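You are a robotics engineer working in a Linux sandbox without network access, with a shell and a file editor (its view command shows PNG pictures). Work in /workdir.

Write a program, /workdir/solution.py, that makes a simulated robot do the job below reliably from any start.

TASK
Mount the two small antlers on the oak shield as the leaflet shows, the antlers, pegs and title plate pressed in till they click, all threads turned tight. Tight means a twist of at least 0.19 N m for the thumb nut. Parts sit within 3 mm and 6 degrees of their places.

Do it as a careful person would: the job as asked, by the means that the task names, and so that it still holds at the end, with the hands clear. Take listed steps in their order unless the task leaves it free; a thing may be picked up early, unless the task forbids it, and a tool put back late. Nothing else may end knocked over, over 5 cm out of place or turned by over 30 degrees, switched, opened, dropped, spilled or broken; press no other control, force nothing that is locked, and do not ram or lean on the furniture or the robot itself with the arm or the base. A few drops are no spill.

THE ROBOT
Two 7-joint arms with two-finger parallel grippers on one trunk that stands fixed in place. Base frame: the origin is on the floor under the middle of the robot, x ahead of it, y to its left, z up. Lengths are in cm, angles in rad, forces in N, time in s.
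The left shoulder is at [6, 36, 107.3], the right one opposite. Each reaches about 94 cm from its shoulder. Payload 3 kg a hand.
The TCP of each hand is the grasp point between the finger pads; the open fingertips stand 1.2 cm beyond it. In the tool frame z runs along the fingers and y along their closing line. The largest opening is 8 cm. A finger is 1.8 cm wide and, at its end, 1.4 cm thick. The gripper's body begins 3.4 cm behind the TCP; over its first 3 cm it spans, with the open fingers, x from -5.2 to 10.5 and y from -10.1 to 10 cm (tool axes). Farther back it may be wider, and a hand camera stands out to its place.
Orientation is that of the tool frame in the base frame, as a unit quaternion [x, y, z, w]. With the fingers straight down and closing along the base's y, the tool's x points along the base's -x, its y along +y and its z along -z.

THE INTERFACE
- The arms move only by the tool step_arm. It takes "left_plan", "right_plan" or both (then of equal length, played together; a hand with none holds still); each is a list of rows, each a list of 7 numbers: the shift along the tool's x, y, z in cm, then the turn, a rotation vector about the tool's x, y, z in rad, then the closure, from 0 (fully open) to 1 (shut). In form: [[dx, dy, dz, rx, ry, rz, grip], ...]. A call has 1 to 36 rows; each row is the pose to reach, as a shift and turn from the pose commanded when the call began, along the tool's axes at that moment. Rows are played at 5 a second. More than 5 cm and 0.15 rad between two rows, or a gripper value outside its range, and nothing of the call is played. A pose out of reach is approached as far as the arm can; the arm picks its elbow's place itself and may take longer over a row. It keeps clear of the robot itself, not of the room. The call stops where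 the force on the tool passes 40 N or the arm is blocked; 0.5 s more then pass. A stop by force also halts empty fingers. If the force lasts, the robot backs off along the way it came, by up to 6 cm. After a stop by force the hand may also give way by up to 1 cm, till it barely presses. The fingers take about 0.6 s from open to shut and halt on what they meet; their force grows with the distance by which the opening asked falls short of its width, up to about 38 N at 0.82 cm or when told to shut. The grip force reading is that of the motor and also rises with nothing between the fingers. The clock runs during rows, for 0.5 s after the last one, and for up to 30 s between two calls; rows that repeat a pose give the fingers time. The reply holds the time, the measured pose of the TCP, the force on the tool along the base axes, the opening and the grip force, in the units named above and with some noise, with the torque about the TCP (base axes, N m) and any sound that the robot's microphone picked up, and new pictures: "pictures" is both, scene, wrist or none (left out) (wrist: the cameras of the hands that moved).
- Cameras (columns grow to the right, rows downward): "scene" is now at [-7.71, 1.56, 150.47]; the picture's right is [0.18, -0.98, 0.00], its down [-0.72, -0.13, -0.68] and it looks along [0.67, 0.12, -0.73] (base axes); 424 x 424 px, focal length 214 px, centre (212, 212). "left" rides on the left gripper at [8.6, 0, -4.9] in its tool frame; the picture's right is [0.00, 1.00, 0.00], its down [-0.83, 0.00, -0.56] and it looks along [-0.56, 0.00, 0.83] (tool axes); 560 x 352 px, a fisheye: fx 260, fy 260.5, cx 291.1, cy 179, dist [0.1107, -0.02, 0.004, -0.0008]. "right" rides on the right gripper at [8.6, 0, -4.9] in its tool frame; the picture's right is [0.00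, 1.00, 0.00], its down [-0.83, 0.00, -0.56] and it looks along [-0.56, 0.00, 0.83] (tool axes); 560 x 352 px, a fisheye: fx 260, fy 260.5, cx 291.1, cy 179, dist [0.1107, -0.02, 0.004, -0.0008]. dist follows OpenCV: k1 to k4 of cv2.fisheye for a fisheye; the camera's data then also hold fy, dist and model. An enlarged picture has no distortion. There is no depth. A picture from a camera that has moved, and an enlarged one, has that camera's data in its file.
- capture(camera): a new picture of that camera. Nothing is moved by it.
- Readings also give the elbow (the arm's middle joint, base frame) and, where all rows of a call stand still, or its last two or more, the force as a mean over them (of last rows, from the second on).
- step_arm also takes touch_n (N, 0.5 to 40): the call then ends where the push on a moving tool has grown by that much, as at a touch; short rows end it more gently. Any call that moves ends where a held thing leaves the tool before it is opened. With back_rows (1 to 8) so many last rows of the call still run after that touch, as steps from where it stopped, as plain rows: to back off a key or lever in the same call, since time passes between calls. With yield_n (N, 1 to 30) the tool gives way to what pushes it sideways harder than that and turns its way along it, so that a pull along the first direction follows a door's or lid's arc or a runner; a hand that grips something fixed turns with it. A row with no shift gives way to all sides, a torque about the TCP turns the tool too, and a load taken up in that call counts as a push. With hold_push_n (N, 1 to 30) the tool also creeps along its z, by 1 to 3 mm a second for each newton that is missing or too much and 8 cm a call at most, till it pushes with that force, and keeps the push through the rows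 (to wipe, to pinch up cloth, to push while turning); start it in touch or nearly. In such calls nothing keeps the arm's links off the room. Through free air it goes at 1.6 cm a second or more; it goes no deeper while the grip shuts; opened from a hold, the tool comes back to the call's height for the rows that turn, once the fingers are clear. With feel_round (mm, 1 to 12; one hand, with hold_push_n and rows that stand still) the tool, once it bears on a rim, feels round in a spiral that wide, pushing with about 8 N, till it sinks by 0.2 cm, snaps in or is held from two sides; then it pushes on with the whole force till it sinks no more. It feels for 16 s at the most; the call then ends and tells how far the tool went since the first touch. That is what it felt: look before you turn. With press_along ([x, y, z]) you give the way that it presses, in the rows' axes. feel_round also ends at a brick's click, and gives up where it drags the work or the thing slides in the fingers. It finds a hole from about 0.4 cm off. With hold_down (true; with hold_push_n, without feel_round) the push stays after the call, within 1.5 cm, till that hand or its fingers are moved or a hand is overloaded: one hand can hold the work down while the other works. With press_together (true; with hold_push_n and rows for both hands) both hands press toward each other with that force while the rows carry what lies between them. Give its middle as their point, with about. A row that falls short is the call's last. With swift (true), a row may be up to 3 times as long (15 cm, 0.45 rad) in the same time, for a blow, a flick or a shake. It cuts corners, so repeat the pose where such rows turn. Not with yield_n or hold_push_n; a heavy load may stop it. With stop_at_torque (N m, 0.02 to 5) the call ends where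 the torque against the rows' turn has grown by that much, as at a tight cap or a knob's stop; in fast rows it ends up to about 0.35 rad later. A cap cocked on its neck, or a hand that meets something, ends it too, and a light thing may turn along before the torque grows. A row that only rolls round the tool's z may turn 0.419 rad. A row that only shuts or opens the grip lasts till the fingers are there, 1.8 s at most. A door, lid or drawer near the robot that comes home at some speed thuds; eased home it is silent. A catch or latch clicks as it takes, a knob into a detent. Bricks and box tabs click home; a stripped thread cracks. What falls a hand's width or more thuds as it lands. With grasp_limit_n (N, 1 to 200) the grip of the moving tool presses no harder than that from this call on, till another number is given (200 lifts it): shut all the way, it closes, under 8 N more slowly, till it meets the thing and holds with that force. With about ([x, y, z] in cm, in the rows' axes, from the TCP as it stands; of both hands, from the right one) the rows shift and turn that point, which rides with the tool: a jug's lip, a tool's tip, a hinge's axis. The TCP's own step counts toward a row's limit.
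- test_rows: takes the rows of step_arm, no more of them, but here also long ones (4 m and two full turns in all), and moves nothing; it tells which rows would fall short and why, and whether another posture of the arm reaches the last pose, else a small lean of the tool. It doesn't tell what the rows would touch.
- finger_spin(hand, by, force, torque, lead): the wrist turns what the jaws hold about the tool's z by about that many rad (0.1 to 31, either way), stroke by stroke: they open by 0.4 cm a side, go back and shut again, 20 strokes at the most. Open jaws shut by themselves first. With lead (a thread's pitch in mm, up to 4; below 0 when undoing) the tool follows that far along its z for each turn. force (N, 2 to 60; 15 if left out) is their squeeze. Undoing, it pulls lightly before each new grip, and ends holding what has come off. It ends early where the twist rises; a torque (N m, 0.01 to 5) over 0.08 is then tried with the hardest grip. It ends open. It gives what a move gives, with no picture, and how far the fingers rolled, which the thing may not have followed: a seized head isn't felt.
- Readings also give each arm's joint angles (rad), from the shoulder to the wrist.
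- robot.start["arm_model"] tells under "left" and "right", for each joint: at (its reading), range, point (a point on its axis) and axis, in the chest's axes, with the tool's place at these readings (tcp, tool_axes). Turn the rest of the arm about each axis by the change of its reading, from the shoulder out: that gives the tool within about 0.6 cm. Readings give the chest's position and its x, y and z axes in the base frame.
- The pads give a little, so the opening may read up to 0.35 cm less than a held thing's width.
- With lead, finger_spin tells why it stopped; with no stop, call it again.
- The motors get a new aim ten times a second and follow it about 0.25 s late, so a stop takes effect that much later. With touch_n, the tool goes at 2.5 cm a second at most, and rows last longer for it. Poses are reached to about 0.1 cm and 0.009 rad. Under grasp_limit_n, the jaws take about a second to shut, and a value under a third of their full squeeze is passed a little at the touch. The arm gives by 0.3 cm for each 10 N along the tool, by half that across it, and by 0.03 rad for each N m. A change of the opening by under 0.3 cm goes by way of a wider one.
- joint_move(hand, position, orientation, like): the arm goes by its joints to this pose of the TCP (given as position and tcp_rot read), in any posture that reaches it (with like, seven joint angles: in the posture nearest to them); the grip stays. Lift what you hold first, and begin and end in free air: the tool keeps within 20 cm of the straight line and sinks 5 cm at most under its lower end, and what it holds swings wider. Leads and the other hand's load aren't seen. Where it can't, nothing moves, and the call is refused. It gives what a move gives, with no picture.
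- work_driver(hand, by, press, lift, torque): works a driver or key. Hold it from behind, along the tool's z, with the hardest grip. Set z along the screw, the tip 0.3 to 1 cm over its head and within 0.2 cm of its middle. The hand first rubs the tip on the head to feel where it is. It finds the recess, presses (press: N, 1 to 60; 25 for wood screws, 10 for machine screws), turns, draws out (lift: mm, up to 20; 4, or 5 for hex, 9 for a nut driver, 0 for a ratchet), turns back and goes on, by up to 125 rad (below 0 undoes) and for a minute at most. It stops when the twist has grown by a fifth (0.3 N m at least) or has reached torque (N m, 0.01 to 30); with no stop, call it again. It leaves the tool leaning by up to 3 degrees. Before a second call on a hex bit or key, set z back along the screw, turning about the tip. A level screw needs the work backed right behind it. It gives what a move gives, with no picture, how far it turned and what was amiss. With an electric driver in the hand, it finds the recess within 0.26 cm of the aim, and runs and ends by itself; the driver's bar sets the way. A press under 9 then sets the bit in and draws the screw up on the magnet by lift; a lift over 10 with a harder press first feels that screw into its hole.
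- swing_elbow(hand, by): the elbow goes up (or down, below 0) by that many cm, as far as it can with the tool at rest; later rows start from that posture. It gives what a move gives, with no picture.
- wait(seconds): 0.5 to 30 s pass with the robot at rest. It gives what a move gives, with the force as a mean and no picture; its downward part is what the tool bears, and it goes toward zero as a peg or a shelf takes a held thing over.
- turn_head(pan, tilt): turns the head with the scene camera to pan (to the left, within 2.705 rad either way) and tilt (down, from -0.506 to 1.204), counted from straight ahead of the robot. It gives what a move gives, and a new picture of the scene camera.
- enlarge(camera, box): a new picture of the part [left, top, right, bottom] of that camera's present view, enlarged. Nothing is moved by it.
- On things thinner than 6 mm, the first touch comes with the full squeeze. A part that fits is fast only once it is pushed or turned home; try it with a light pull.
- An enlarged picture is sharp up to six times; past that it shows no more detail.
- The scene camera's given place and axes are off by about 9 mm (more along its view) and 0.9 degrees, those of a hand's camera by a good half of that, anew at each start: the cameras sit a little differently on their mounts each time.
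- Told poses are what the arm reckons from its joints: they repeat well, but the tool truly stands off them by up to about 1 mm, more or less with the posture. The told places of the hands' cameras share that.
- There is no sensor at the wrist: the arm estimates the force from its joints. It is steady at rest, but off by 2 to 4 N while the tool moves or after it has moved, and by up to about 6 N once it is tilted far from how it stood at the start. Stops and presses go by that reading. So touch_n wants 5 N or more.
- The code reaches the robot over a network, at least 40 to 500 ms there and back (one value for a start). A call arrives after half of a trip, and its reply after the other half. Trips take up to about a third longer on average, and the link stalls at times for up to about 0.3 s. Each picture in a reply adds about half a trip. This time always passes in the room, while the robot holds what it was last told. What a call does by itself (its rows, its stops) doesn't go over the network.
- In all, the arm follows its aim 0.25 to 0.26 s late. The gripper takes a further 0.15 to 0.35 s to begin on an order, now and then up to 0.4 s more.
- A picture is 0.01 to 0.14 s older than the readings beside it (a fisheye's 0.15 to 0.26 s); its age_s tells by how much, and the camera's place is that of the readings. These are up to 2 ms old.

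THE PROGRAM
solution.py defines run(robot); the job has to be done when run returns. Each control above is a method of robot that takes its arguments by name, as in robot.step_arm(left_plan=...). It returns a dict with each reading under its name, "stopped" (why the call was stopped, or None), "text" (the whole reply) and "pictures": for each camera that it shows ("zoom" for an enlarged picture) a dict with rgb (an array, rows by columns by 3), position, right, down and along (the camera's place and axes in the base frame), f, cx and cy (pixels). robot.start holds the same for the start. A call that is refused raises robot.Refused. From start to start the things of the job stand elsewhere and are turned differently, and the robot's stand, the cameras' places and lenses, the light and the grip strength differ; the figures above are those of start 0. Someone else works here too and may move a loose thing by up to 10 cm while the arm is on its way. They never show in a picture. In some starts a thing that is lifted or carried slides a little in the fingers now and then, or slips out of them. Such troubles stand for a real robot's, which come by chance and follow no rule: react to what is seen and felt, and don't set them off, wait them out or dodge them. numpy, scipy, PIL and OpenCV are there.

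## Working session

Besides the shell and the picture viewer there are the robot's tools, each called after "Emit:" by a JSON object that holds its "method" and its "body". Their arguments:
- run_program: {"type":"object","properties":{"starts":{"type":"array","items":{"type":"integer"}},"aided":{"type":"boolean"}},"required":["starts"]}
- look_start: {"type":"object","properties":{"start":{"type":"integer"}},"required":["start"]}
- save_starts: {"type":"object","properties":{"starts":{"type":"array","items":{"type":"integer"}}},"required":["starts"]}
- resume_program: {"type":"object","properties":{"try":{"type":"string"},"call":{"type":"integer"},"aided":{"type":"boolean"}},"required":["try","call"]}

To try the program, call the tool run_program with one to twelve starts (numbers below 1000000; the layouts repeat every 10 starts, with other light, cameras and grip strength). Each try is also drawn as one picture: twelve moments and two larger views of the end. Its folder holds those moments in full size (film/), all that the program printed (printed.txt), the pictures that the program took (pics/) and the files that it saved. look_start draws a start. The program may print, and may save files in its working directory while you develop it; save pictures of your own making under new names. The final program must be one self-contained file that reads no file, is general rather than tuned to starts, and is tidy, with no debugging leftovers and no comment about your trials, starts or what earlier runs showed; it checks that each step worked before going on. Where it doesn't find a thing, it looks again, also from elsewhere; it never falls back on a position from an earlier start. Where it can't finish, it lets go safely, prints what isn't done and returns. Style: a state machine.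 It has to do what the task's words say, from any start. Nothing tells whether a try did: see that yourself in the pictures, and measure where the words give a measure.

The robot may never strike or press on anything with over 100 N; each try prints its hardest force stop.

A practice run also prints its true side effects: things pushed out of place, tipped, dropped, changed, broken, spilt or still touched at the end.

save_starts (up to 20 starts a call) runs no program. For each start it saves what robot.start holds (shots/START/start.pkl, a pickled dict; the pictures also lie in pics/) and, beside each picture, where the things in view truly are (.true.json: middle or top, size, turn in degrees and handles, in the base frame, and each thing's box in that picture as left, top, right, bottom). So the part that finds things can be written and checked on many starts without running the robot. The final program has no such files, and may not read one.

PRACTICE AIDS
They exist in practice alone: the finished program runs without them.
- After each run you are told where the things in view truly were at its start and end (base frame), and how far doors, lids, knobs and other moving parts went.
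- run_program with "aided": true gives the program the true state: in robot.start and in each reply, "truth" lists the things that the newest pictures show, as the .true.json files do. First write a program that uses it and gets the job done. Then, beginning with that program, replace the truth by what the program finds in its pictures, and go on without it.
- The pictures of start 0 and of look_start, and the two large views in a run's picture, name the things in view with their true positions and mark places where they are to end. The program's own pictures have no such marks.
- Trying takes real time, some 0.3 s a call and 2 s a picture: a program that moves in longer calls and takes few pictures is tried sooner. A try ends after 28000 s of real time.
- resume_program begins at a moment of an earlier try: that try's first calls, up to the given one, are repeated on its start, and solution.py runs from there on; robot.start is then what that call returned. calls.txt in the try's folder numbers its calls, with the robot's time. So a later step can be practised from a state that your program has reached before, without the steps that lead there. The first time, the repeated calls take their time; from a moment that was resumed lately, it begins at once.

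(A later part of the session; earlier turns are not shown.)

```bash
cd /workdir; cat dev/s6_bench.py
```

```text
# ---------------------------------------------------------------- the bench

KIT = ['shield', 'board', 'block', 'forked antler', 'three-point antler', 'pad', 'cover', 'tray', 'plate',
       'collar', 'collar', 'nut', 'nut', 'washer', 'washer', 'peg', 'peg', 'peg']     # large things first
GOOD = 0.62         # the share of a thing's edges that must agree with a picture


class Trouble(Exception):
    """A step did not go as it should."""


class Thing:
    def __init__(self, kind):
        self.kind, self.shape = kind, SHAPES[kind]
        self.pose = None            # where it was last seen
        self.known = False          # whether it is taken to be there still
        self.seat = None            # its pose on the shield, once it is mounted
        self.legible = 0.0          # how many good views say that it is not half a turn round from its pose

    @property
    def middle(self):
        return apply(self.pose, self.shape.middle)

    def read(self, view):
        """Turns its pose half round if its face says so, and tells whether it did."""
        if self.kind not in READERS or not view.faces(self.pose):
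            return False
        self.legible += READERS[self.kind](view, self.pose)
        if self.legible >= 0:
            return False
        self.pose, self.legible = self.pose @ flat(0, 0, 0, np.pi), -self.legible
        return True


class Bench:
    """The arms, and what is known of the things on the table."""

    def __init__(self, robot):
        self.arms = [Arm(robot, side, robot.start) for side in ('left', 'right')]
        self.things = [Thing(kind) for kind in KIT]
        self.shield, self.board = self.things[:2]
        self.table = AREA
        self.shunned = []           # hand poses in which something went wrong with the present part

    def covers(self, *but):
        but = [*but, *(arm.load for arm in self.arms)]
        return [(thing.shape, thing.pose) for thing in self.things if thing.known and thing not in but]

    def room(self, *but, floor=0.0):
        return Room(self.covers(*but), self.table[1, 0], floor, self.shunned)

    def airspace(self):
        """The room for long moves, which stay over anything that may have been put in the way unseen."""
        return self.room(floor=6.0 if self.shield.known else 15.0)

    def mounted(self):
        return [thing for thing in self.things if thing.seat is not None]

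    def loose(self):
        return [thing for thing in self.things if thing.seat is None and thing.kind in PARTS]

    def put(self, thing, T):
        sunk = TABLE - np.percentile(apply(T, thing.shape.body)[:, 2], 3)
        thing.pose, thing.known = shifted(T, max(sunk, 0) * UP), True
        for part in self.mounted() if thing is self.shield else ():
            part.pose = T @ part.seat

    # moving

    def lifts(self, arm, room, hands):
        """How far the hand with its load has to rise from each of some poses to be well clear."""
        lifts = room.hand_lifts(arm, hands, np.full(len(hands), min(arm.width, 8.0)), 3.0, (1.6,))[0]
        if arm.load:
            held = apply(inv(arm.grasp), arm.load.shape.body)
            lifts = np.maximum(lifts, room.lift(np.array([apply(T, held) for T in hands]), 2.0))
        return lifts + 1.5

    def travel(self, arm, goal):
        """Brings the hand over all that stands in the way to the pose goal, with the other hand out of the way."""
        for other in self.arms:
            if other is not arm:
                self.park(other)
        self.cruise(arm, goal)
        if arm.twisted:
            self.park(arm)
            self.cruise(arm, goal)

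    def cruise(self, arm, goal):
        way = np.array([arm.pose] + arm.way([goal], 2.0))
        lifts = self.lifts(arm, self.airspace() if norm((goal - arm.pose)[:2, 3]) > 4 else self.room(), way)
        height = (way[:, 2, 3] + lifts).max()
        corners = [shifted(T, max(height - T[2, 3], 0) * UP) for T in (arm.pose, goal)] if lifts.max() > 0 else []
        stops = [T for T, end in zip(corners, (arm.pose, goal)) if gap(T, end)[0] > 0.1]
        stopped = arm.go(*stops, goal, pace=3.0 if arm.load else 4.5)['stopped']
        if stopped:
            raise Trouble(stopped)
        if gap(arm.pose, goal)[0] > 0.3 or gap(arm.pose, goal)[1] > 0.03:
            arm.settle(goal)

    def park(self, arm):
        home = hand_pose(arm.shoulder + [36.0, 0.0, -4.0], 0.0)
        if gap(arm.pose, home)[0] > 3:
            self.cruise(arm, home)
        if arm.twisted:
            arm.untwist()

    def peer(self, arm, point, distance, yaw, lean=0.0):
        """A picture of the point from that far off, the hand turned to yaw and leaning as much as its reach asks."""
        side, room = np.cross(unit((point - arm.shoulder) * [1, 1, 0]), UP), self.airspace()
        for turn, more in product((0.0, 0.4, -0.4), (0.0, 0.15, 0.3, 0.45, 0.6)):
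            T = hand_pose((0, 0, 0), yaw + turn, min(lean + more, 0.7) * side)
            T = shifted(T, point - apply(T @ MOUNT, [0, 0, distance]))
            T = shifted(T, max(self.lifts(arm, room, T[None]).item(), 0) * UP)
            if arm.strain(T) < 2.5:
                if not arm.load:
                    arm.aim_jaws(8.0)
                self.travel(arm, T)
                return [arm.look()]
        return []

    def circle_round(self, arm, point, distance, turns):
        """Pictures of a point from several sides, each taken when it is asked for."""
        for turn in turns:
            yield from self.peer(arm, point, distance, arm.bearing(point, -UP) + turn)

    # seeing

    def match(self, thing, T, views, span, sigma, step=0.2, pivot=None):
        riders = self.mounted() if thing is self.shield else []
        covers = self.covers(thing, *riders)
        covers += [finger for arm in self.arms if arm.load is thing for finger in fingers(arm.pose, arm.width)]
        return fit(thing.shape, T, views, span, sigma, pivot, covers, step, [(part.shape, part.seat) for part in riders])

    def locate(self, thing, view):
        """Measures anew where a thing lies that is about where it was; tells whether the view shows it."""
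        shield = thing is self.shield
        turn = 0.0 if not thing.shape.turns and tilt_of(thing.pose) < 0.3 else 0.05 + 0.3 / thing.shape.radius
        tilt = 0.004 if shield else 0.04 if 'antler' in thing.kind else 0.015
        sigma = [0.5, 0.5, 0.04, tilt, tilt, turn]
        best = self.match(thing, thing.pose, [view], [0.3, 0.3, 0, 0, 0, 0.2 * turn], sigma)
        if best.match < 0.7:
            wide = self.match(thing, thing.pose, [view], [1.6, 1.6, 0, 0, 0, 1.5 * turn], sigma)
            best = wide if wide.match > best.match + 0.05 else best
        if best.match < (0.48 if shield else GOOD) or best.seen < 0.2:
            return False
        self.put(thing, lying(best.pose, TABLE) if shield else best.pose)
        return True

    def best_views(self, thing, T, views):
        points, covers = apply(T, spread(thing.shape.body, 20)), self.covers(thing)
        return sorted(views, key=lambda view: -view.shows(points, covers).mean() * view.scale(T[:3, 3]))[:4]

    def accept(self, thing, T, views):
        self.put(thing, T if thing.kind in PARTS else lying(T, TABLE))
        thing.legible = 0.0
        for view in self.best_views(thing, T, views):
            thing.read(view)

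    def find(self, thing, views, box):
        """Looks for a thing that lies as usual within the box; tells whether the views show it."""
        shape, shield, found = thing.shape, thing is self.shield, []
        if thing.kind == 'tray':
            guesses = [(0.5, flat(*sheet.pose[:2, 3], TABLE, yaw_of(sheet.pose)) @ flat(0, y, 0))
                       for sheet in self.things if sheet.kind in ('pad', 'cover') and sheet.known for y in (-4.5, 4.5)]
        else:
            scan = Scan(views, box, shape, self.covers(thing, *(self.mounted() if shield else ())))
            guesses = scan.guesses(shape.ups[0], 4, (0, 1.6) if thing.kind in ('pad', 'cover') else (0,))
        if shield:
            guesses += [(score, shifted(thing.pose, apply(T, shape.middle) - thing.middle)) for score, T in guesses[:3]]
        for score, T in guesses:
            some, reach = self.best_views(thing, T, views), 2.4 if shield else 0.8
            best = self.match(thing, T, some, [reach, reach, 0, 0, 0, 0.12 * (shape.turns > 0)],
                              [1, 1, 0.05, 0.01, 0.01, 0.2], 0.25)
            if thing.kind == 'plate' or 'antler' in thing.kind:
                free = self.match(thing, best.pose, some, [0.6, 0.6, 0.9, 0, 0, 0], [1, 1, 0.6, 0.1, 0.1, 0.2], 0.25)
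                best = free if free.match > best.match + 0.03 else best
            if best.match > (0.48 if shield else GOOD) and best.seen > 0.3:
                found.append((score + best.match, best.pose))
        if found:
            self.accept(thing, max(found, key=lambda entry: entry[0])[1], views)
        return bool(found)

    def make_out(self, thing, T, views):
        """How sure one can be of a part that lies in any way about the place of T, and its likeliest pose."""
        shape, views, found = thing.shape, self.best_views(thing, T, views), []
        box = apply(T, shape.middle)[:2] + (shape.radius + 2.5) * np.array([[-1], [1]])
        scan = Scan(views, box, shape, self.covers(thing), 0.12 + 0.02 * shape.radius)
        starts = [T] + [pose for up in shape.ups for _, pose in scan.guesses(up, 3)]
        for pose in starts + scan.climb(starts, 5):
            best = self.match(thing, pose, views, [0.5, 0.5, 0.25, 0, 0, 0.6 / shape.radius],
                              [0.5, 0.5, 0.5, 0.15, 0.15, 0.3], 0.25)
            best = self.match(thing, best.pose, views, [0] * 6, [0.5, 0.5, 0.5, 0.2, 0.2, 0.2], 0.15)
            fits = [(0.0, best)] + [(0.04, self.match(thing, rest, views, [0] * 6, [0.5, 0.5, 0.5, 0.01, 0.01, 0.2], 0.15))
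                                    for rest in shape.levelled(best.pose)]
            for sure, one in fits:
                found.append((sure + self.sureness(thing, one, scan), one.pose))
        return max(found, key=lambda entry: entry[0])

    def sureness(self, thing, one, scan):
        """How well a fit agrees with edges and colours, less if it floats, doubles its twin or lacks its lettering."""
        T, body = one.pose, apply(one.pose, spread(thing.shape.body, 150))
        shown = sum(sight.share for sight in one.sights) / len(scan.views)
        afloat = (body[:, 2] - relief(scan.covers, body[:, :2], 0.2)).min()
        twin = any(shape is thing.shape and shape.apart(T, pose) < 1.0 for shape, pose in scan.covers)
        blank = [0.6 - max(lettering(view, T)) for view in scan.views if thing.kind == 'plate' and view.faces(T)]
        return (one.match * min(1.0, 0.45 + shown) + 0.5 * scan.agreement(T[None])[0]
                - 0.15 * np.clip(afloat - 0.3, 0, 2) - twin - max(min(blank, default=0.0), 0.0))

    def leads(self, thing, views, box):
        """What the views show of a part that may lie in any way within the box: (sureness, pose), the best first."""
        shape, places = thing.shape, [] if thing.pose is None else [thing.pose]
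        scan = Scan(views, box, shape, self.covers(thing))
        for _, T in sorted((guess for up in shape.ups for guess in scan.guesses(up, 5)), key=lambda guess: -guess[0]):
            if len(places) < 6 and all(norm(apply(T, shape.middle) - apply(other, shape.middle)) > 2.5 for other in places):
                places.append(T)
        if shape.colour == self.shield.shape.colour:
            fits = [self.match(thing, T, self.best_views(thing, T, views), [6, 6, 0, 0, 0, 0.2], [2, 2, 0.5, 0.1, 0.1, 0.3], 0.3)
                    for T in (self.shield.pose @ flat(0, -2, FACE, yaw) for yaw in np.arange(8) * np.pi / 8)]
            places += [one.pose for one in sorted(fits, key=lambda one: -one.match)[:2]]
        return sorted((self.make_out(thing, T, views) for T in places), key=lambda lead: -lead[0])

    def track_down(self, thing, views, box):
        """Takes a close look at the likeliest places of a part, and tells whether it is at one of them."""
        for sure, T in self.leads(thing, views, box)[:3]:
            middle = apply(T, thing.shape.middle)
            close = list(self.circle_round(self.nearest_arm(middle), middle, 14 + thing.shape.radius,
                                           (1.0, -1.0, 2.8) if sure > 0.6 else ()))
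            for view in close:
                self.recheck(view, middle)
            if close:
                sure, T = self.make_out(thing, T, close)
            if sure > 0.92:
                self.accept(thing, T, close or views)
                return True
        return False

    def sweep(self, arm, turn=0.0):
        """Pictures of the arm's side of the table: a row from the near edge, then a row from farther out."""
        ys = arm.shoulder[1] + np.array([-22.0, 0.0, 22.0] if arm.sign > 0 else [40.0, 18.0])
        spots = [((71.0, y, TABLE), 36.0, turn, 0.0) for y in ys]
        spots += [((77.0, y, TABLE), 34.0, turn + np.pi, 0.5) for y in ys[::-1]]
        return [view for point, *rest in spots for view in self.peer(arm, np.array(point), *rest)]

    def sight(self, thing, views):
        """Finds a large flat thing in the view that shows it best; views disagree till their camera is checked."""
        fits = [self.match(thing, T, [view], [1.0, 1.0, 1.2, 0, 0, 0.1], [1, 1, 1, 0.02, 0.02, 0.2], 0.3)
                for view in views for _, T in Scan([view], AREA, thing.shape).guesses(UP, 3)]
        fits = [f for f in fits if f.seen > 0.6 and f.match > GOOD]
        if not fits:
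            raise Trouble(f'no {thing.kind} is to be seen')
        self.put(thing, lying(max(fits, key=lambda f: f.match + 0.3 * f.seen).pose, TABLE))

    def adjust(self, arm, thing, views):
        """Finds how the arm's camera sits by looking at a flat thing from all round; gives the new views."""
        close = list(self.circle_round(arm, thing.middle, 20.0, (-2.3, -0.8, 0.7, 2.2)))
        for reach, lift in ((3.0, 2.0), (1.0, 0.5), (0.3, 0.0), (0.0, 0.0)):
            fits = [self.match(thing, thing.pose, [view], [reach, reach, lift, 0, 0, 0.015 * reach],
                               [1, 1, 1, 0.02, 0.02, 0.05], 0.3) for view in views + close]
            fits = [f for f in fits if f.seen > 0.5 and f.match > 0.5]
            if len(fits) < 4:
                raise Trouble(f'the {thing.kind} shows too badly to check the camera by')
            thing.pose = calibrate(arm.camera, [f.sights[0] for f in fits], thing.pose, not lift)
        if np.median([gap(f.pose, thing.pose)[0] for f in fits[-3:]]) > 0.2:
            raise Trouble(f'the pictures of the {thing.kind} disagree')
        return close

    def survey(self, turn):
        """Sets up both cameras and finds all that can be seen."""
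        views = []
        for thing in self.things:
            thing.known = False
        for arm, mark in zip(self.arms, (self.shield, self.board)):
            own = self.sweep(arm, turn)
            learn_table(arm.camera, own)
            self.sight(mark, own)
            views += own + self.adjust(arm, mark, own)
        self.table = find_table(views)
        for thing in self.things[2:]:
            self.find(thing, views, self.table + [[-1], [1]])

    def nearest_arm(self, point):
        return min(self.arms, key=lambda arm: norm(arm.shoulder - point) - 8 * arm.sign)

    def search(self, thing):
        """Looks for a missing thing: round where it was last seen, then all over the table, twice."""
        thing.known, bounds = False, self.table + [[-1], [1]]
        find = self.find if thing is self.shield else self.track_down
        if thing.pose is not None:
            point = np.r_[np.clip(thing.middle[:2], *(self.table + [[4], [-4]])), TABLE + 1]
            views = list(self.circle_round(self.nearest_arm(point), point, 25.0, (2.0, 0.0, -2.0)))
            if views and find(thing, views, np.clip(point[:2] + [[-24], [24]], *bounds)):
                return True
        return any(find(thing, [view for arm in self.arms for view in self.sweep(arm, turn)], bounds) for turn in (0.0, 1.3))

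    def study(self, thing):
        """Looks at a part from several sides till it is clear which way round it lies, if that matters and shows."""
        if thing.kind in READERS and tilt_of(thing.pose) < 1.0:
            views = self.circle_round(self.nearest_arm(thing.middle), thing.middle, 19.0, (0.0, 1.4, -1.4, 2.5, -2.5))
            while thing.legible < 3.0 and (view := next(views, None)):
                if self.locate(thing, view):
                    thing.read(view)

    def recheck(self, view, point, but=None):
        """Marks as missing the loose things about the point that the view should show but does not."""
        for thing in self.loose():
            if thing.known and thing is not but and norm(thing.middle - point) < 12 + thing.shape.radius:
                still = self.match(thing, thing.pose, [view], [0.4, 0.4, 0, 0, 0, 0], [0.5, 0.5, 0.1, 0.02, 0.02, 0.05])
                thing.known = still.match > 0.35 or still.seen < 0.85
```

```bash
cd /workdir; cat dev/s5_plan.py
```

```text
# ---------------------------------------------------------------- grasps and room

FINGER_BOXES = np.array([((-0.9, 0.0, -0.6), (0.9, 1.4, 1.2)), ((-1.05, 0.6, -1.3), (1.05, 2.0, -0.6)),
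                         ((-1.05, 1.1, -3.4), (1.05, 2.6, -1.3))])
BODY_BOXES = np.array([((-2.0, -10.1, -4.2), (2.0, 10.1, -3.4)), ((-2.8, -10.1, -10.5), (2.8, 10.1, -4.2)),
                       ((-5.2, -1.8, -11.0), (-2.8, 1.8, -4.2)), ((2.8, -2.0, -11.0), (7.5, 2.0, -5.5)),
                       ((7.5, -1.5, -11.0), (11.0, 1.5, -4.4)), ((-4.4, -4.4, -21.0), (4.4, 4.4, -11.0))])
SPARE = 1.1         # how much wider than a thing the fingers open round it


def skin(boxes, step):
    """Points on the front faces and on the upright sides of boxes."""
    points = []
    for low, high in boxes:
        counts = np.ceil((high - low) / [step, step, 2 * step]).astype(int) + 1
        p = np.stack(np.meshgrid(*map(np.linspace, low, high, counts)), -1).reshape(-1, 3)
        points.append(p[(p[:, :2] == low[:2]).any(1) | (p == high).any(1)])
    return np.vstack(points)


FINGER_SKIN, BODY_SKIN = skin(FINGER_BOXES, 0.75), skin(BODY_BOXES, 2.0)
WRIST_SKIN = np.vstack([level(circle(5.4, n=16)[1:8], z) for z in np.linspace(-8, 8, 7)])


def finger_skin(widths, spare):
    """Points on both fingers for each of the widths, the fingers being anywhere up to spare wider."""
    opening = widths[:, None] + np.minimum(spare, 8 - widths)[:, None] * (FINGER_SKIN[:, 1] > 0.7)
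    finger = FINGER_SKIN + opening[..., None] * [0, 0.5, 0]
    return np.concatenate([finger, finger * [1, -1, 1]], 1)


def hands_clear(first, second):
    """Whether two hands, each a grasp and its width, can both come, open and go without touching each other."""
    def distance(points, boxes):
        return norm(np.maximum(np.maximum(boxes[:, :1] - points, points - boxes[:, 1:]), 0), axis=2).min()

    for back, ((A, a), (B, b)) in product((0.0, 1.5, 3.5, 6.0), ((first, second), (second, first))):
        T = inv(A) @ backed(B, back)
        tips, body = apply(T, finger_skin(np.array([b]), SPARE)[0]), apply(T, BODY_SKIN)
        folded = np.c_[tips[:, 0], np.abs(tips[:, 1]) - a / 2, tips[:, 2]]
        if (distance(folded, FINGER_BOXES + [[0, 0, 0], [0, SPARE / 2, 0]]) < 0.35
                or distance(tips, BODY_BOXES) < 1.0 or distance(body, BODY_BOXES) < 2.5):
            return False
    return True


class Grasps:
    """Tool poses in a thing's frame, each with the width between the fingers and a cost."""

    def __init__(self, poses, widths, costs):
        self.poses, self.widths, self.costs = np.array(poses), np.array(widths), np.array(costs, float)

    def best(self, count, costs, more=0.0):
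        """Those with the least sum of costs and more, if that is finite; costs become theirs."""
        order = np.argsort(costs + more, kind='stable')
        order = order[np.isfinite(costs + more)[order]][:count]
        return Grasps(self.poses[order], self.widths[order], costs[order])


def pinches(shape, places):
    """All ways to pinch a shape at places of (middle, closing line, width, depths along the fingers, cost)."""
    turns, rows = np.array([rot(y=a) @ rot(z=b) for a in np.radians(np.arange(0, 360, 5)) for b in (0, np.pi)]), []
    for middle, line, width, depths, cost in places:
        R = swing(np.array([0.0, 1.0, 0.0]), unit(line)) @ DOWN @ turns
        x, y, z = np.moveaxis((shape.body - middle) @ R, -1, 0)
        inside = [(np.abs(x) < high[0] + 0.1) & (np.abs(y) > width / 2 + low[1] + 0.35)
                  & (np.abs(y) < width / 2 + high[1] + 0.7) for low, high in FINGER_BOXES]
        inside += [(x > low[0] - 0.5) & (x < high[0] + 0.5) & (np.abs(y) < high[1] + 0.6) for low, high in BODY_BOXES]
        fronts = np.r_[FINGER_BOXES[:, 1, 2], BODY_BOXES[:, 1, 2] + 0.4]
        least = np.max([front - np.where(mask, z, np.inf).min(1) for mask, front in zip(inside, fronts)], 0)
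        rows += [(frame(middle - depth * turn[:, 2], turn), width, cost + 0.8 * (depth - depths[0]))
                 for depth in depths for turn in R[least <= depth]]
    return Grasps(*zip(*rows))


def round_beam(side, stations, depths):
    """Places round an antler's beam, at stations of (number of the knot, cost)."""
    spline = CubicSpline(np.arange(len(BEAM)), np.array(BEAM) * [side, 1, 1, 1])
    return [(spline(s)[:3], swing(UP, unit(spline(s, 1)[:3])) @ line, 2 * spline(s)[3], depths, cost)
            for s, cost in stations for line in level(circle(1, n=36)[:18], 0)]


class Part:
    """How a kind of part is held and mounted."""

    def __init__(self, seats, squeeze, entry, drop, ending, places, top=None, handles=None):
        self.seats = [flat(x, y, FACE + z) for x, y, z in seats]
        self.squeeze = squeeze      # the fingers' force
        self.entry = entry          # its height over its seat when it begins to go on or in
        self.drop = drop            # the greatest height over its seat at which it may be let go
        self.ending = ending        # 'rest', 'screw' or 'click'
        self.places = places        # where it is pinched to be mounted
        self.handles = handles or places    # where it is pinched to be moved about
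        self.top = top              # where fingers press on it: their height and their opening


def across(height, width, depths, line=(0, 1, 0), cost=0.0):
    return [(height * UP, np.array(line, float), width, depths, cost)]


def on_mount(offsets, z):
    return [(x, STUDS[0][1], z) for x, _ in offsets]


def antler(side, boss):
    places = round_beam(side, ((1.3, 0.0), (1.5, 0.1), (1.75, 0.3), (2.0, 0.8), (2.4, 2.0)), (0.0, 0.3, 0.55))
    handles = round_beam(side, ((1.5, 0.3), (2.0, 0.2), (2.5, 0.2), (3.0, 0.4), (3.5, 1.0), (5.0, 6.0)), (0.1, 0.4, 0.65))
    handles += [place for line in ((1, 0, 0), (0, 1, 0)) for place in across(-1.1, 2 * TENON[0], (0.2, 0.5), line)]
    return Part(on_mount([boss], 4.05), 200, TENON[1], 0.0, 'click', places, handles=handles)


PARTS = {       # in the leaflet's order
    'pad': Part(on_mount([(0, 0)], 0.0), 12, 5.0, 0.5, 'rest', across(0.25, 6.0, (0.55, 0.8, 1.05)), (0.5, 0.0)),
    'block': Part(on_mount([(0, 0)], 0.5), 35, 4.5, 0.3, 'rest',
                  across(1.2, 5.0, (0.45, 0.85, 1.25))
                  + [((x, 0, 1.2), (0, 1, 0), 5.0, (0.45, 0.85), 4.0) for x in (-3.0, 3.0)], (2.4, 0.0),
                  [((x, 0, 1.2), line, width, (0.0, 0.45, 0.85, 1.25), 0.4 * abs(x)) for x in (-4.6, 0, 4.6)
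                   for line, width in (((0, 1, 0), 5.0), (UP, 2.4))]),
    'cover': Part(on_mount([(0, 0)], 2.9), 12, 2.1, 0.35, 'rest', across(0.2, 5.0, (0.65, 0.9, 1.1)), (0.4, 0.0)),
    'washer': Part(on_mount(STUDS, 3.3), 15, 1.7, 0.7, 'rest', across(0.2, 2.5, (0.55, 0.8, 1.1)), (0.4, 1.0)),
    'nut': Part(on_mount(STUDS, 3.7 + THREAD), 20, 0.7, 0.1, 'screw', across(1.15, 2.4, (0.45, 0.7, 0.95))),
    'collar': Part(on_mount(BOSSES, 3.3), 20, 0.75, 0.35, 'rest', across(0.3, 3.5, (0.65, 1.0)), (0.6, 2.5)),
    'plate': Part([(0, 0, -1.2)], 30, 1.2, 0.7, 'click',
                  across(1.45, 7.2, (0.7, 1.05), (1, 0, 0)) + across(1.45, 2.4, (0.45, 0.7, 1.05))
                  + [((x, 0, 1.45), (0, 1, 0), 2.4, (0.7, 1.05), 1.2) for x in (-2.2, 2.2)], (1.7, 0.0)),
    'peg': Part([(x, y, -1.2) for x, y in PEG_HOLES], 200, 1.2, 0.0, 'click', across(5.0, 2.35, (0.1, 0.4, 0.8))
                + across(3.2, 1.3, (0.0, 0.4, 0.7), cost=4.0), (5.8, 0.0)),
    'forked antler': antler(-1, BOSSES[0]),
    'three-point antler': antler(1, BOSSES[1]),
}


@lru_cache(None)
def grasps_of(kind, mounting):
    return pinches(SHAPES[kind], PARTS[kind].places if mounting else PARTS[kind].handles)


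class Room:
    """A map of how high things stand over the table, the leaflet's stand at its back included."""
    LOW, HIGH, STEP = np.array([30.0, -60.0]), np.array([125.0, 100.0]), 0.2

    def __init__(self, covers, back, floor=0.0, shunned=()):
        xy, self.shunned = grid(self.LOW, self.HIGH, self.STEP), shunned
        self.maps = {0: (TABLE + np.clip(2.7 * (xy[..., 0] - back), floor, 45)).astype(np.float32)}
        for shape, T in covers:
            body = apply(T, shape.body)
            (a, b), (c, d) = self.cells(body.min(0) - 0.5), self.cells(body.max(0) + 0.5)
            patch = self.maps[0][a:c, b:d]
            patch[:] = np.maximum(patch, shape.heights(T, xy[a:c, b:d].reshape(-1, 2))[1].reshape(patch.shape))

    def cells(self, points):
        return np.rint((np.clip(points[..., :2], self.LOW, self.HIGH - 0.5) - self.LOW) / self.STEP).astype(np.int32)

    def lift(self, points, margin):
        """How far rows of points have to rise to be over all that stands within margin of them."""
        if margin not in self.maps:
            size = 2 * int(round(margin / self.STEP)) + 1
            self.maps[margin] = cv2.dilate(self.maps[0], cv2.getStructuringElement(cv2.MORPH_ELLIPSE, (size, size)))
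        cells = self.cells(points)
        return (self.maps[margin][cells[..., 0], cells[..., 1]] - points[..., 2]).max(-1)

    def hand_lifts(self, arm, hands, widths, spare, margins):
        """The same for a hand in each pose and for each margin, its fingers anywhere up to spare wider."""
        turned, at = hands[:, :3, :3].transpose(0, 2, 1), hands[:, None, :3, 3]
        tips = finger_skin(widths, spare) @ turned + at
        middle, axis = arm.wrist(hands)
        wrist = WRIST_SKIN @ np.stack([unit(np.cross(axis, UP)), np.cross(axis, unit(np.cross(axis, UP))), axis], 1)
        body = np.concatenate([BODY_SKIN @ turned + at, wrist + middle[:, None]], 1)
        return np.array([np.maximum(self.lift(tips, m) + 0.04, self.lift(body, m + 0.6) + m + 0.1) for m in margins])


BARE = Room([], np.inf)


class Options:
    """What it costs an arm to hold a thing in each of some poses by each of some grasps."""

    def __init__(self, arm, room, poses, grasps, spare=SPARE, drop=0.0):
        self.arm, self.poses, self.grasps = arm, poses, grasps
        self.hands = np.array(poses)[:, None] @ grasps.poses
        self.costs, self.lifts = arm.strain(self.hands), np.zeros(self.hands.shape[:2])
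        for T in room.shunned:
            S = inv(T) @ self.hands
            self.costs += 2.0 * (norm(S[..., :3, 3], axis=-1) < 3) * (np.minimum(abs(S[..., 1, 1]), S[..., 2, 2]) > 0.9)
        ok = np.isfinite(self.costs)
        if ok.any():
            lifts = room.hand_lifts(arm, self.hands[ok], grasps.widths[np.nonzero(ok)[1]], spare, (0.2, 0.6, 1.2))
            lifts = np.maximum(lifts, 0)
            costs = np.where(lifts <= drop, lifts + [[1.5], [0.3], [0.0]], np.inf)
            self.costs[ok] += costs.min(0)
            self.lifts[ok] = np.take_along_axis(lifts, costs.argmin(0)[None], 0)[0]

    def onward(self, count):
        """The cheapest grasps, with the cost of this stage added to theirs."""
        return self.grasps.best(count, self.grasps.costs + self.costs.min(0))

    def best(self):
        """The least cost, with the indices of its pose and its grasp."""
        total = self.costs + self.grasps.costs
        if not total.size:
            return np.inf, 0, 0
        i, k = np.unravel_index(np.argmin(total), total.shape)
        return total[i, k], i, k


# ---------------------------------------------------------------- plans

NEAR = 78.6         # an upright tool works well up to this far from its shoulder
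RELAY = 1.5         # the cost of setting a thing down and picking it up again
HANDOVER = 6.0      # the cost of passing it from hand to hand


class Plan:
    """An arm takes a thing by a grasp and brings it to its seat, or else to the pose spot.

    There it sets it down, or holds it out for the other arm, which goes on by the plan then.
    """

    def __init__(self, cost, arm, grasp, width, spot=None, then=None):
        self.cost, self.arm, self.grasp, self.width, self.spot, self.then = cost, arm, grasp, width, spot, then


def holdable(shape, T):
    """The poses from which a shape's grasps are counted: a round one can be taken from any side."""
    return [T] if shape.turns else shape.alike(T)


def seatings(kind, T):
    """The poses in which a part is rightly in the seat T."""
    return [T] if kind in READERS else SHAPES[kind].alike(T)


def cheapest(plans):
    return min((plan for plan in plans if plan and np.isfinite(plan.cost)), key=lambda plan: plan.cost, default=None)


def first_holds(arms, room, kind, T, mounting):
    """For each arm that can pick up the part at T, the grasps by which it can."""
    poses, grasps = holdable(SHAPES[kind], T), grasps_of(kind, mounting)
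    return usable((arm, Options(arm, room, poses, grasps).onward(1500)) for arm in arms)


def usable(holds):
    return [(arm, grasps) for arm, grasps in holds if len(grasps.costs)]


def resting_ups(shape):
    """The directions that can point up when a thing is laid down from a grasp."""
    mirrored = [np.array(up) * [-1, 1, 1] for up in shape.ups if up[0] and not shape.turns]
    return [np.array(up, float) for up in shape.ups + mirrored]


def table_costs(arm, shape, up, grasps):
    """What each grasp costs on a thing that lies handy on a bare table, with its direction up on top."""
    poses = [flat(*(arm.shoulder[:2] + [58, 0]), TABLE, yaw) @ shape.resting(up) for yaw in (0, np.pi)]
    return Options(arm, BARE, poses, grasps).costs.min(0)


def plan_direct(picks, room, kind, seat):
    plans = []
    for arm, grasps in picks:
        cost, _, k = Options(arm, room, seatings(kind, seat), grasps, 0.7, PARTS[kind].drop).best()
        if np.isfinite(cost):
            plans.append(Plan(cost, arm, grasps.poses[k], grasps.widths[k]))
    return cheapest(plans)


def free_spots(room, table, shape, up, arms, start):
    """Lists of poses in which a shape can lie free on the table, each at one place, the handiest first."""
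    rest = shape.resting(up)
    rest = shifted(rest, -apply(rest, [0, 0, 0]) * [1, 1, 0])
    foot = spread(apply(rest, shape.body), 150) * [1, 1, 0]
    xy = grid(table[0] + 4, table[1] - 4, 2.5).reshape(-1, 2)
    cost = 0.02 * norm(xy - start[:2, 3], axis=1)
    cost += sum(0.2 * np.maximum(norm(xy - arm.shoulder[:2], axis=1) - NEAR + 3, 0) for arm in arms)
    cost += 0.6 * (room.lift(level(xy, TABLE)[:, None], 4.0) > 0.1)
    for x, y in xy[np.argsort(cost)]:
        poses = [flat(x, y, TABLE, yaw) for yaw in np.arange(24) * np.pi / 12]
        feet = np.array([apply(T, foot) for T in poses])
        inside = ((feet[..., :2] > table[0] + 2) & (feet[..., :2] < table[1] - 2)).all((1, 2))
        poses = [T @ rest for T, free in zip(poses, inside & (room.lift(feet, 1.6) < 0.1)) if free]
        if poses:
            yield poses


def plan_relay(picks, room, table, kind, T, up, goals=()):
    """The best way to set a thing down with its direction up on top, to be picked up again as one of the goals asks."""
    def fitting(holds):
        return usable((arm, grasps.best(50, grasps.costs, table_costs(arm, shape, up, grasps))) for arm, grasps in holds)

    shape, plans = SHAPES[kind], []
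    spun = not shape.turns and not up[0]
    for (arm, grasps), (taker, onward) in product(fitting(picks), fitting(goals) if goals else [(None, None)]):
        found = len(plans)
        for poses in islice(free_spots(room, table, shape, up, {arm, taker or arm}, T), 120):
            put = Options(arm, room, poses, grasps, SPARE, 0.15)
            if taker and np.isfinite(put.best()[0]):
                then = (Options(taker, room, poses, onward).costs + onward.costs).min(1, keepdims=True)
                put.costs += then.min() if spun else then
            cost, i, k = put.best()
            if np.isfinite(cost):
                cost += RELAY + 0.02 * gap(T, poses[i])[0] + (not np.allclose(up, shape.ups[0]))
                plans.append(Plan(cost, arm, grasps.poses[k], grasps.widths[k], poses[i]))
                if len(plans) == found + 12:
                    break
    return cheapest(plans)


def plan_down(picks, room, table, kind, T):
    """The best way to set a thing down anywhere: as it can rest, or else so that it has little to fall."""
    shape = SHAPES[kind]
    ups = sorted((rot(z=2.4 * k) @ rot(y=np.arccos(1 - k / 40))[:, 2] for k in range(81)),
                 key=lambda up: apply(shape.resting(up), shape.body)[:, 2].mean())
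    return (cheapest(plan_relay(picks, room, table, kind, T, up) for up in resting_ups(shape))
            or next(filter(None, (plan_relay(picks, room, table, kind, T, up) for up in ups)), None))


def meetings(room, table, shape, givers, takers):
    """Poses over the table in which two hands, each an arm, grasp and width, can hold a thing; by their costs."""
    (giver, first, _), (taker, second, _) = givers, takers
    middle = (first[:3, 3] + second[:3, 3]) / 2
    level_ = frame(R=swing(unit(first[:3, 2] - second[:3, 2]), np.array([0.0, taker.sign, 0.0]))) @ flat(*-middle)
    turns = np.array([twist([0, 0, 0, dip, 0, yaw]) @ twist([0, 0, 0, 0, roll, 0]) @ level_ for dip in (0, 0.3, -0.3)
                      for yaw in (0, 0.4, -0.4) for roll in np.arange(24) * np.pi / 12])
    places = np.array([flat(table[0, 0] + x, y, TABLE + 8) for x, y in ((10, -8), (14, 0), (10, 8))])
    poses = (places[:, None] @ turns).reshape(-1, 4, 4)
    costs = giver.strain(poses @ first, 1.7) + taker.strain(poses @ second, 1.7)
    best = np.argsort(costs)[:60]
    poses, costs = poses[best], costs[best]
    lifts = [room.lift(np.array([apply(T, shape.body) for T in poses]), 2.0)]
    lifts += [room.hand_lifts(arm, poses @ backed(grasp, back), np.full(len(poses), width), 3.0, (1.6,))[0]
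              for arm, grasp, width in (givers, takers) for back in (0.0, 12.0)]
    lifts = np.max(lifts, 0) + 1.8
    costs = costs + 0.25 * lifts
    return [(costs[k], shifted(poses[k], lifts[k] * UP)) for k in np.argsort(costs)]


def pairings(shape, holds, onward):
    """Pairs of grasps by which two hands can hold a shape at once, the best first.

    Gives the cost, the index of the one among holds, and the other with its width.
    """
    holds_, onward = holds.poses[:600], onward.best(300, onward.costs)
    turns = np.array([np.eye(4)] if shape.turns else shape.alike(np.eye(4))[::2])
    seconds = (turns[:, None] @ onward.poses).reshape(-1, 4, 4)
    index = np.tile(np.arange(len(onward.costs)), len(turns))
    facing = np.interp(holds_[:, :3, 2] @ seconds[:, :3, 2].T, [-0.6, -0.2, 0.2, 0.5], [0, 0.5, 4, 99])
    costs = holds.costs[:600, None] + onward.costs[index] + facing + HANDOVER
    order = np.argsort(costs, None)[:np.count_nonzero(costs < 50)]
    for i, k in zip(*np.unravel_index(np.r_[order[:300], order[np.sort(spread(np.arange(300, len(order)), 2500))]], costs.shape)):
        second = seconds[k], onward.widths[index[k]]
        if hands_clear((holds.poses[i], holds.widths[i]), second):
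            yield costs[i, k], i, second


def plan_handover(picks, room, table, kind, goals):
    """The best way for one hand to take a thing and hand it to the other as one of the goals asks."""
    shape, plans = SHAPES[kind], []
    for (giver, holds), (taker, onward) in product(picks, goals):
        for cost, i, second in islice(pairings(shape, holds, onward), 12 * (giver is not taker)):
            first = holds.poses[i], holds.widths[i]
            more, spot = meetings(room, table, shape, (giver, *first), (taker, *second))[0]
            plans.append(Plan(cost + 0.15 * more, giver, *first, spot, Plan(0.0, taker, *second)))
    return cheapest(plans)


def step_back(arms, kind, goals):
    """For each arm, the grasps from which a relay or a handover leads to one of the goals."""
    shape, handles, earlier = SHAPES[kind], grasps_of(kind, False), []
    ups = resting_ups(shape)
    rests = [min((table_costs(arm, shape, up, onward) + onward.costs).min() for arm, onward in goals) for up in ups]
    for arm in arms:
        lying_costs = [table_costs(arm, shape, up, handles) for up in ups]
        costs = handles.costs + RELAY + np.min([put + rest for put, rest in zip(lying_costs, rests)], 0)
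        for more, onward in product([0.0, *lying_costs], [onward for taker, onward in goals if taker is not arm]):
            order = np.argsort(handles.costs + more, kind='stable')
            for cost, i, _ in islice(pairings(shape, handles.best(600, handles.costs, more), onward), 60):
                costs[order[i]] = min(costs[order[i]], cost)
        earlier.append((arm, handles.best(len(costs), costs)))
    return usable(earlier)


def plan_part(arms, room, table, kind, T, seat, held=None):
    """How to bring the part at T to its seat, or a step nearer to it; None if no arm can."""
    if held:
        picks, places = [held], grasps_of(kind, True).poses[:, :3, 3]
        best = plan_direct(picks, room, kind, seat) if norm(places - held[1].poses[0, :3, 3], axis=1).min() < 0.8 else None
    else:
        picks = first_holds(arms, room, kind, T, False)
        best = plan_direct(first_holds(arms, room, kind, T, True), room, kind, seat)
    goals = usable((arm, Options(arm, room, seatings(kind, seat), grasps_of(kind, True), 0.7, PARTS[kind].drop).onward(300))
                   for arm in arms)
    goals = sorted(goals, key=lambda goal: goal[1].costs[0])[:1]
    for steps, enough in enumerate((5.0, 12.0, 20.0)):
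        if best and (best.cost < enough or held) or not picks:
            break
        goals = step_back(arms, kind, goals) if steps and goals else goals
        for up in resting_ups(SHAPES[kind]) if goals else ():
            if not best or best.cost > 4.5:
                best = cheapest([best, plan_relay(picks, room, table, kind, T, up, goals)])
        if not best or best.cost > HANDOVER + 3:
            best = cheapest([best, plan_handover(picks, room, table, kind, goals)])
        if held and not best and not steps:
            best = plan_relay(picks, room, table, kind, T, resting_ups(SHAPES[kind])[0])
    return best


def plan_drag(arms, room, table, kind, T):
    """An arm, the pose in which its shut fingers press on a part at T, and the way to draw the part into the open."""
    shape, ways = SHAPES[kind], []
    body, own = spread(apply(T, shape.body), 300), Room([(shape, T)], np.inf)
    allowed = max(room.lift(body, 0.2), 0) + 0.1
    for step in level(circle(1.0, n=16), 0):
        for n in range(1, 7):
            xy = (body + n * step)[:, :2]
            if room.lift(body + n * step, 0.2) > allowed or (xy < table[0] + 1).any() or (xy[:, 1] > table[1, 1] - 1).any():
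                break
            if n % 2 == 0:
                count = sum(len(grasps.costs) for _, grasps in first_holds(arms, room, kind, shifted(T, n * step), False))
                far = min(norm(body.mean(0) + n * step - arm.shoulder) for arm in arms)
                ways.append((0.1 * n + 0.2 * max(far - NEAR, 0) - np.log(1 + count), n * step))
    leans = [(0, 0, 0), *level(circle(0.35, n=6), 0), *level(circle(0.65, n=12), 0), *level(circle(0.9, n=12), 0)]
    tips = np.array([backed(hand_pose(top[:3], yaw, lean), 1.2) for top in spread(shape.stencil(T)[0], 12)
                     for yaw in np.arange(12) * np.pi / 6 for lean in leans])
    lifts = own.hand_lifts(arms[0], tips, np.zeros(len(tips)), 0.0, (0.2,))[0]
    tips[:, 2, 3] += lifts
    aside = norm((tips[:, :3, 3] + 1.2 * tips[:, :3, 2] - body.mean(0))[:, :2], axis=1)
    tips = Grasps(tips, np.zeros(len(tips)), aside).best(len(tips), np.where(lifts < 1.0, 0.6 * aside + abs(lifts), np.inf))
    for _, shift in sorted(ways, key=lambda way: way[0]):
        costs = [Options(arm, room, [frame(t * shift) for t in (0, 0.25, 0.5, 1)], tips, 0.0).costs.max(0) + tips.costs
                 for arm in arms]
        if np.isfinite(costs).any():
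            i, k = np.unravel_index(np.argmin(costs), np.shape(costs))
            return arms[i], tips.poses[k], shift
    raise Trouble(f'no hand can get at the {kind}')


def overreach(arm, shield):
    """How much farther than is good the studs stand from the arm's shoulder."""
    return np.maximum(norm(apply(shield, level(STUDS, 0))[:, :2] - arm.shoulder[:2], axis=1) - NEAR, 0)


def plan_draw(arm, shield, fixed, loose):
    """The stud to draw the shield nearer by, the way to draw it, and the poses that the shield passes."""
    foot, options = SHAPES['shield'].body * [1, 1, 0], []
    for stud in level(STUDS, 6.3):
        toward = unit((arm.shoulder - apply(shield, stud)) * [1, 1, 0])
        for step in (0.5 * rot(z=angle) @ toward for angle in np.linspace(-0.8, 0.8, 9)):
            way, blocked = [shield], False
            for n in range(1, 25):
                at = apply(way[-1], stud)
                r = (at - apply(way[-1], [0, 1.2, 0]))[:2]
                turn = (r[0] * step[1] - r[1] * step[0]) / (55 + r @ r)
                way.append(flat(*(at + step), turn) @ flat(*-at) @ way[-1])
                if fixed.lift(apply(way[-1], foot), 0.6) > 0.1:
                    break
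                blocked |= loose.lift(apply(way[-1], foot), 1.0) > 0.1
                shift, turn = gap(shield, way[-1])
                cost = overreach(arm, way[-1]).sum() + 0.1 * shift + 0.5 * turn + 0.02 * n + 0.7 * blocked
                options.append((cost, stud, n * step, list(way)))
    if not options:
        raise Trouble('the shield is hemmed in')
    return min(options, key=lambda option: option[0])[1:]
```

```bash
cd /workdir; cat dev/s1_base.py; cat dev/dbg.py; cat dev/x8.py; cat dev/ed.py; cat dev/mk.py
```

```text
import re
from functools import cached_property, lru_cache
from itertools import chain, islice, product

import numpy as np
import cv2
from numpy.linalg import norm
from scipy.interpolate import CubicSpline
from scipy.ndimage import distance_transform_edt, maximum_filter
from scipy.optimize import least_squares
from scipy.spatial import ConvexHull
from scipy.spatial.transform import Rotation

# ---------------------------------------------------------------- geometry

UP = np.array([0.0, 0.0, 1.0])
DOWN = np.diag([-1.0, 1.0, -1.0])


def unit(v):
    v = np.asarray(v, float)
    return v / np.maximum(norm(v, axis=-1, keepdims=True), 1e-12)


def rot(x=0.0, y=0.0, z=0.0):
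    return cv2.Rodrigues(np.array([x, y, z], float))[0]


def rotvec(R):
    return Rotation.from_matrix(R).as_rotvec()


def frame(p=(0, 0, 0), R=np.eye(3)):
    T = np.eye(4)
    T[:3, :3], T[:3, 3] = R, p
    return T


def flat(x, y, z, yaw=0.0):
    return frame((x, y, z), rot(z=yaw))


def twist(v):
    return frame(v[:3], rot(*v[3:]))


def inv(T):
    return frame(-T[:3, :3].T @ T[:3, 3], T[:3, :3].T)


def apply(T, P):
    return np.asarray(P, float) @ T[:3, :3].T + T[:3, 3]


def shifted(T, d):
    return frame(T[:3, 3] + np.asarray(d, float), T[:3, :3])


def backed(hand, by):
    return hand @ flat(0, 0, -by)


def yaw_of(T):
    return float(np.arctan2(T[1, 0], T[0, 0]))


def tilt_of(T):
    return float(np.arccos(np.clip(T[2, 2], -1, 1)))


def lying(T, z):
    """The pose T made level at the height z."""
    return flat(T[0, 3], T[1, 3], z, yaw_of(T))


def wrap(a):
    return (a + np.pi) % (2 * np.pi) - np.pi


def swing(a, b):
    """The smallest rotation that takes direction a to direction b."""
    axis = np.cross(a, b)
    return rot(*(unit(axis) * np.arctan2(norm(axis), np.dot(a, b))))


def gap(A, B):
    """Distance and angle between two poses."""
    return norm(A[:3, 3] - B[:3, 3]), norm(rotvec(A[:3, :3].T @ B[:3, :3]))



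# ---- debugging
import pickle, time, traceback
np.set_printoptions(precision=2,suppress=True,linewidth=200)
LOG=[]; OUT=[]; JL=[]; DBG={'tag':'','job':None}
KIND={'oak shield':'shield','backing pad':'pad','walnut block':'block','leather cover':'cover','thick washer':'washer','brass collar':'collar','thumb nut':'nut','title plate':'plate','hanging peg':'peg','forked antler':'forked antler','three-point antler':'three-point antler'}
_print=print
def note(*a): OUT.append(f"{DBG['R'].n:4d} "+' '.join(str(x) for x in a))
def print(*a): note('PRINT',*a); _print(DBG['R'].n,DBG['tag'],*[str(x)[:110] for x in a])
class Spy:
    def __init__(s,r): s.r=r; s.start=r.start; s.Refused=r.Refused; s.n=0; s.truth=r.start.get('truth'); s.last=r.start
    def __getattr__(s,name):
        f=getattr(s.r,name)
        def g(**k):
            j=DBG['job']
            r=f(**k); s.n+=1; s.last=r
            if r.get('truth'): s.truth=r['truth']
            for c,p in (r.get('pictures') or {}).items():
                h=k.get('camera',c); arm=[a for a in j.bench.arms if a.side==h][0]
                q=dict(p); q['rgb']=cv2.imencode('.png',p['rgb'])[1]
                LOG.append(dict(n=s.n,cam=c,hand=h,pic=q,truth=r.get('truth'),tag=DBG['tag'],width=arm.width,fits=[],load=[(arm.load.kind,inv(arm.grasp))] if arm.load else []))
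            if name in('step_arm','finger_spin','joint_move'):
                hh=k.get('hand') or ('left' if 'left_plan' in k else 'right'); JL.append(f"{s.n} {DBG['tag']} {name} {hh[0]} {np.array(r[hh+'_joint angles'])} {np.array(r[hh+'_position'])}")
                h=k.get('hand') or ('left' if 'left_plan' in k else 'right'); o={a:b for a,b in k.items() if not a.endswith('_plan') and a not in('hand','press_along')}
                extra=[l for l in r['text'].split('\n') if not l.startswith(('left_','right_','chest','head','time','left joints','right joints','taken'))]
                if o or extra: note('   ',h[0],o,np.array(r[h+'_position']),'w',r[h+'_width'],'F',np.array(r[h+'_contact_force']),'Tz',r[h+'_ft_torque'][2],' | '.join(extra).replace('the commanded pose','cp').replace('the force on the tool changed by as much as was asked; cp now lies on the row\'s line, as far along as the tool got','TOUCH')[:230])
            return r
        return g
def snapshot(j):
    b=j.bench
    return dict(things=[(t.kind,t.pose,t.known,t.seat,t.legible) for t in b.things],table=b.table,cams=[(a.camera.fix,a.camera.table,a.camera.rise) for a in b.arms],steps=len(j.steps))
SNAP={}
def _wrap_state(name):
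    f=getattr(Job,name)
    def g(self,*a,**k):
        DBG['tag']=(self.steps[0][0][:6] if self.steps else 'end')+'.'+name; t=time.time()
        if name=='choose': SNAP[DBG['R'].n]=snapshot(self)
        note('==',DBG['tag'],'tries',self.tries,'t',DBG['R'].last.get('time'))
        r=f(self,*a,**k)
        if name=='survey': note('   cams',[(x.camera.fix[:3,3],np.degrees(rotvec(x.camera.fix[:3,:3])),round(x.camera.rise,2)) for x in self.bench.arms],'unknown',[t.kind for t in self.bench.things if not t.known])
        if name=='choose' and r==self.pick or name=='go_on':
            p=self.plan; note('   plan',p.arm.side,round(p.cost,1),'w',round(p.width,2),'at',self.thing.pose[:3,3],'G',p.grasp[:3,3],p.grasp[:3,2],'HAND' if p.then else '','spot',None if p.spot is None else p.spot[:3,3],round(time.time()-t,1),'s')
        return r
    g.__name__=name; setattr(Job,name,g)
for _n in 'survey choose draw drag pick hand_over go_on set_down insert push_home release check screw done recover finish'.split(): _wrap_state(_n)
_fit=fit
def fit(shape,T,views,span,sigma,*a,**k):
    f=_fit(shape,T,views,span,sigma,*a,**k); kind=[n for n,s in SHAPES.items() if s is shape][0]
    if len(views)==1 and LOG and not DBG['tag'].endswith('survey'):
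        LOG[-1]['fits'].append((kind,T,f.pose,f.match,f.seen)); LOG[-1]['fix']=views[0].camera.fix
        c=apply(f.pose,shape.middle if kind!='shield' else [0,.77,3.5]); tr=[t for t in (LOG[-1]['truth'] or []) if KIND.get(t['name'])==kind]; e=''
        if tr and 'antler' not in kind:
            t=min(tr,key=lambda t:norm(np.array(t['centre'])-c)); e=f"err {c-t['centre']} tilt {np.degrees(tilt_of(f.pose)):.1f}/{t['tilt']}"
        note('      fit',kind,f'm{f.match:.2f} s{f.seen:.2f} d',apply(f.pose,shape.middle)-apply(T,shape.middle),np.degrees(rotvec(f.pose[:3,:3]@T[:3,:3].T)).round(1),e)
    elif len(views)>1: note('      multi',kind,f'm{f.match:.2f} s{f.seen:.2f}',f.pose[:3,3],f.pose[2,:3],round(np.degrees(yaw_of(f.pose))))
    return f
def run(robot):
    R=DBG['R']=Spy(robot); j=DBG['job']=Job(R); t=time.time()
    try:
        if RESUME:
            s=pickle.loads(RESUME); b=j.bench; b.table=s['table']; j.steps=[t for t in j.steps if not ONLY or t[0][:3] in ONLY]; j.steps=j.steps[len(j.steps)-s['steps']:]; j.surveyed=True
            for th,(k,p,kn,se,le) in zip(b.things,s['things']): th.pose,th.known,th.seat,th.legible=p,kn,se,le
            for a,(fx,tb,ri) in zip(b.arms,s['cams']): a.camera.fix,a.camera.table,a.camera.rise=fx,tb,ri; a.aim_jaws(a.width)
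            R.n=s['n']; j.survey=j.choose
        if ONLY: j.steps=[s for s in j.steps if s[0][:3] in ONLY]
        if STOP_AT:
            ch=j.choose
            def choose(): return None if j.steps and j.steps[0][0]==STOP_AT else ch()
            j.choose=choose
        j.run()
    except Exception: note(traceback.format_exc()); _print(traceback.format_exc()[-900:])
    finally:
        open('joints.txt','w').write('\n'.join(JL)+'\n'); open('trace.txt','w').write('\n'.join(OUT)+'\n'); pickle.dump(LOG,open('log.pkl','wb')); pickle.dump(SNAP,open('snap.pkl','wb')); _print('real',round(time.time()-t),'pics',len(LOG))
# injected drops (debug only)
_carry=Job.carry
def carry(self,goal):
    arm,bench,thing,rng=self.arm,self.bench,self.thing,DBG['rng']; goal_=goal@arm.grasp; key=len(self.steps)
    if gap(arm.pose,goal_)[0]<8 or key in DBG['did']: return _carry(self,goal)
    DBG['did'].add(key)
    if rng.random()>DBG['p'].get(thing.kind,0.25): return _carry(self,goal)
    for o in bench.arms:
        if o is not arm: bench.park(o)
    way=np.array([arm.pose]+arm.way([goal_],2.0)); h=(way[:,2,3]+bench.lifts(arm,bench.airspace(),way)).max()
    way=arm.way([shifted(T,max(h-T[2,3],0)*UP) for T in (arm.pose,goal_)],3.0)
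    k=min(len(way),int(rng.integers(6,15))); way=way[:k]
    rows=arm.rows(way)
    for r in rows[-3:]: r[6]=float(np.clip(1-(arm.width+0.8)/8,0,1))
    arm.play(rows); arm.load=None
    raise Trouble(f'INJECTED drop {k} at {thing.pose[:3,3].round(0)}')
Job.carry=carry
_run=run
def run(robot):
    seed=int(robot.start['pictures']['left']['rgb'].sum())%10007; DBG['rng']=np.random.default_rng(seed); DBG['did']=set()
    DBG['p']={'pad':.5,'block':.6,'forked antler':.7,'three-point antler':.5,'cover':.4,'plate':.4}
    _run(robot)
def sub(p,*pairs):
    s=open(p).read()
    for a,b in pairs:
        assert s.count(a)==1,(p,a,s.count(a))
        s=s.replace(a,b)
    open(p,'w').write(s)
def cut(p,a,b,new):
    s=open(p).read(); i=s.index(a); j=s.index(b,i) if b else len(s)
    open(p,'w').write(s[:i]+new+s[j:])
"""mk.py [final | resume RUN N] [stop KIND]"""
import sys,glob,pickle,ast
a=sys.argv[1:]
src=''.join(open(f).read() for f in sorted(glob.glob('/workdir/dev/s[1-8]*_*.py')))
if 'final' not in a:
    res=None
    if 'resume' in a:
        i=a.index('resume'); S=pickle.load(open(f'/workdir/runs/{a[i+1]}/snap.pkl','rb')); n=int(a[i+2]); s=S[n]; s['n']=n; res=pickle.dumps(s)
    src+=f"\nRESUME={res!r}\nSTOP_AT={a[a.index('stop')+1] if 'stop' in a else None!r}\n"+open('/workdir/dev/dbg.py').read()
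    src+=f"ONLY={a[a.index('only')+1].split(',') if 'only' in a else None!r}\n"
    if 'extra' in a: src+=open('/workdir/dev/'+a[a.index('extra')+1]).read()
ast.parse(src); open('/workdir/solution.py','w').write(src)
```

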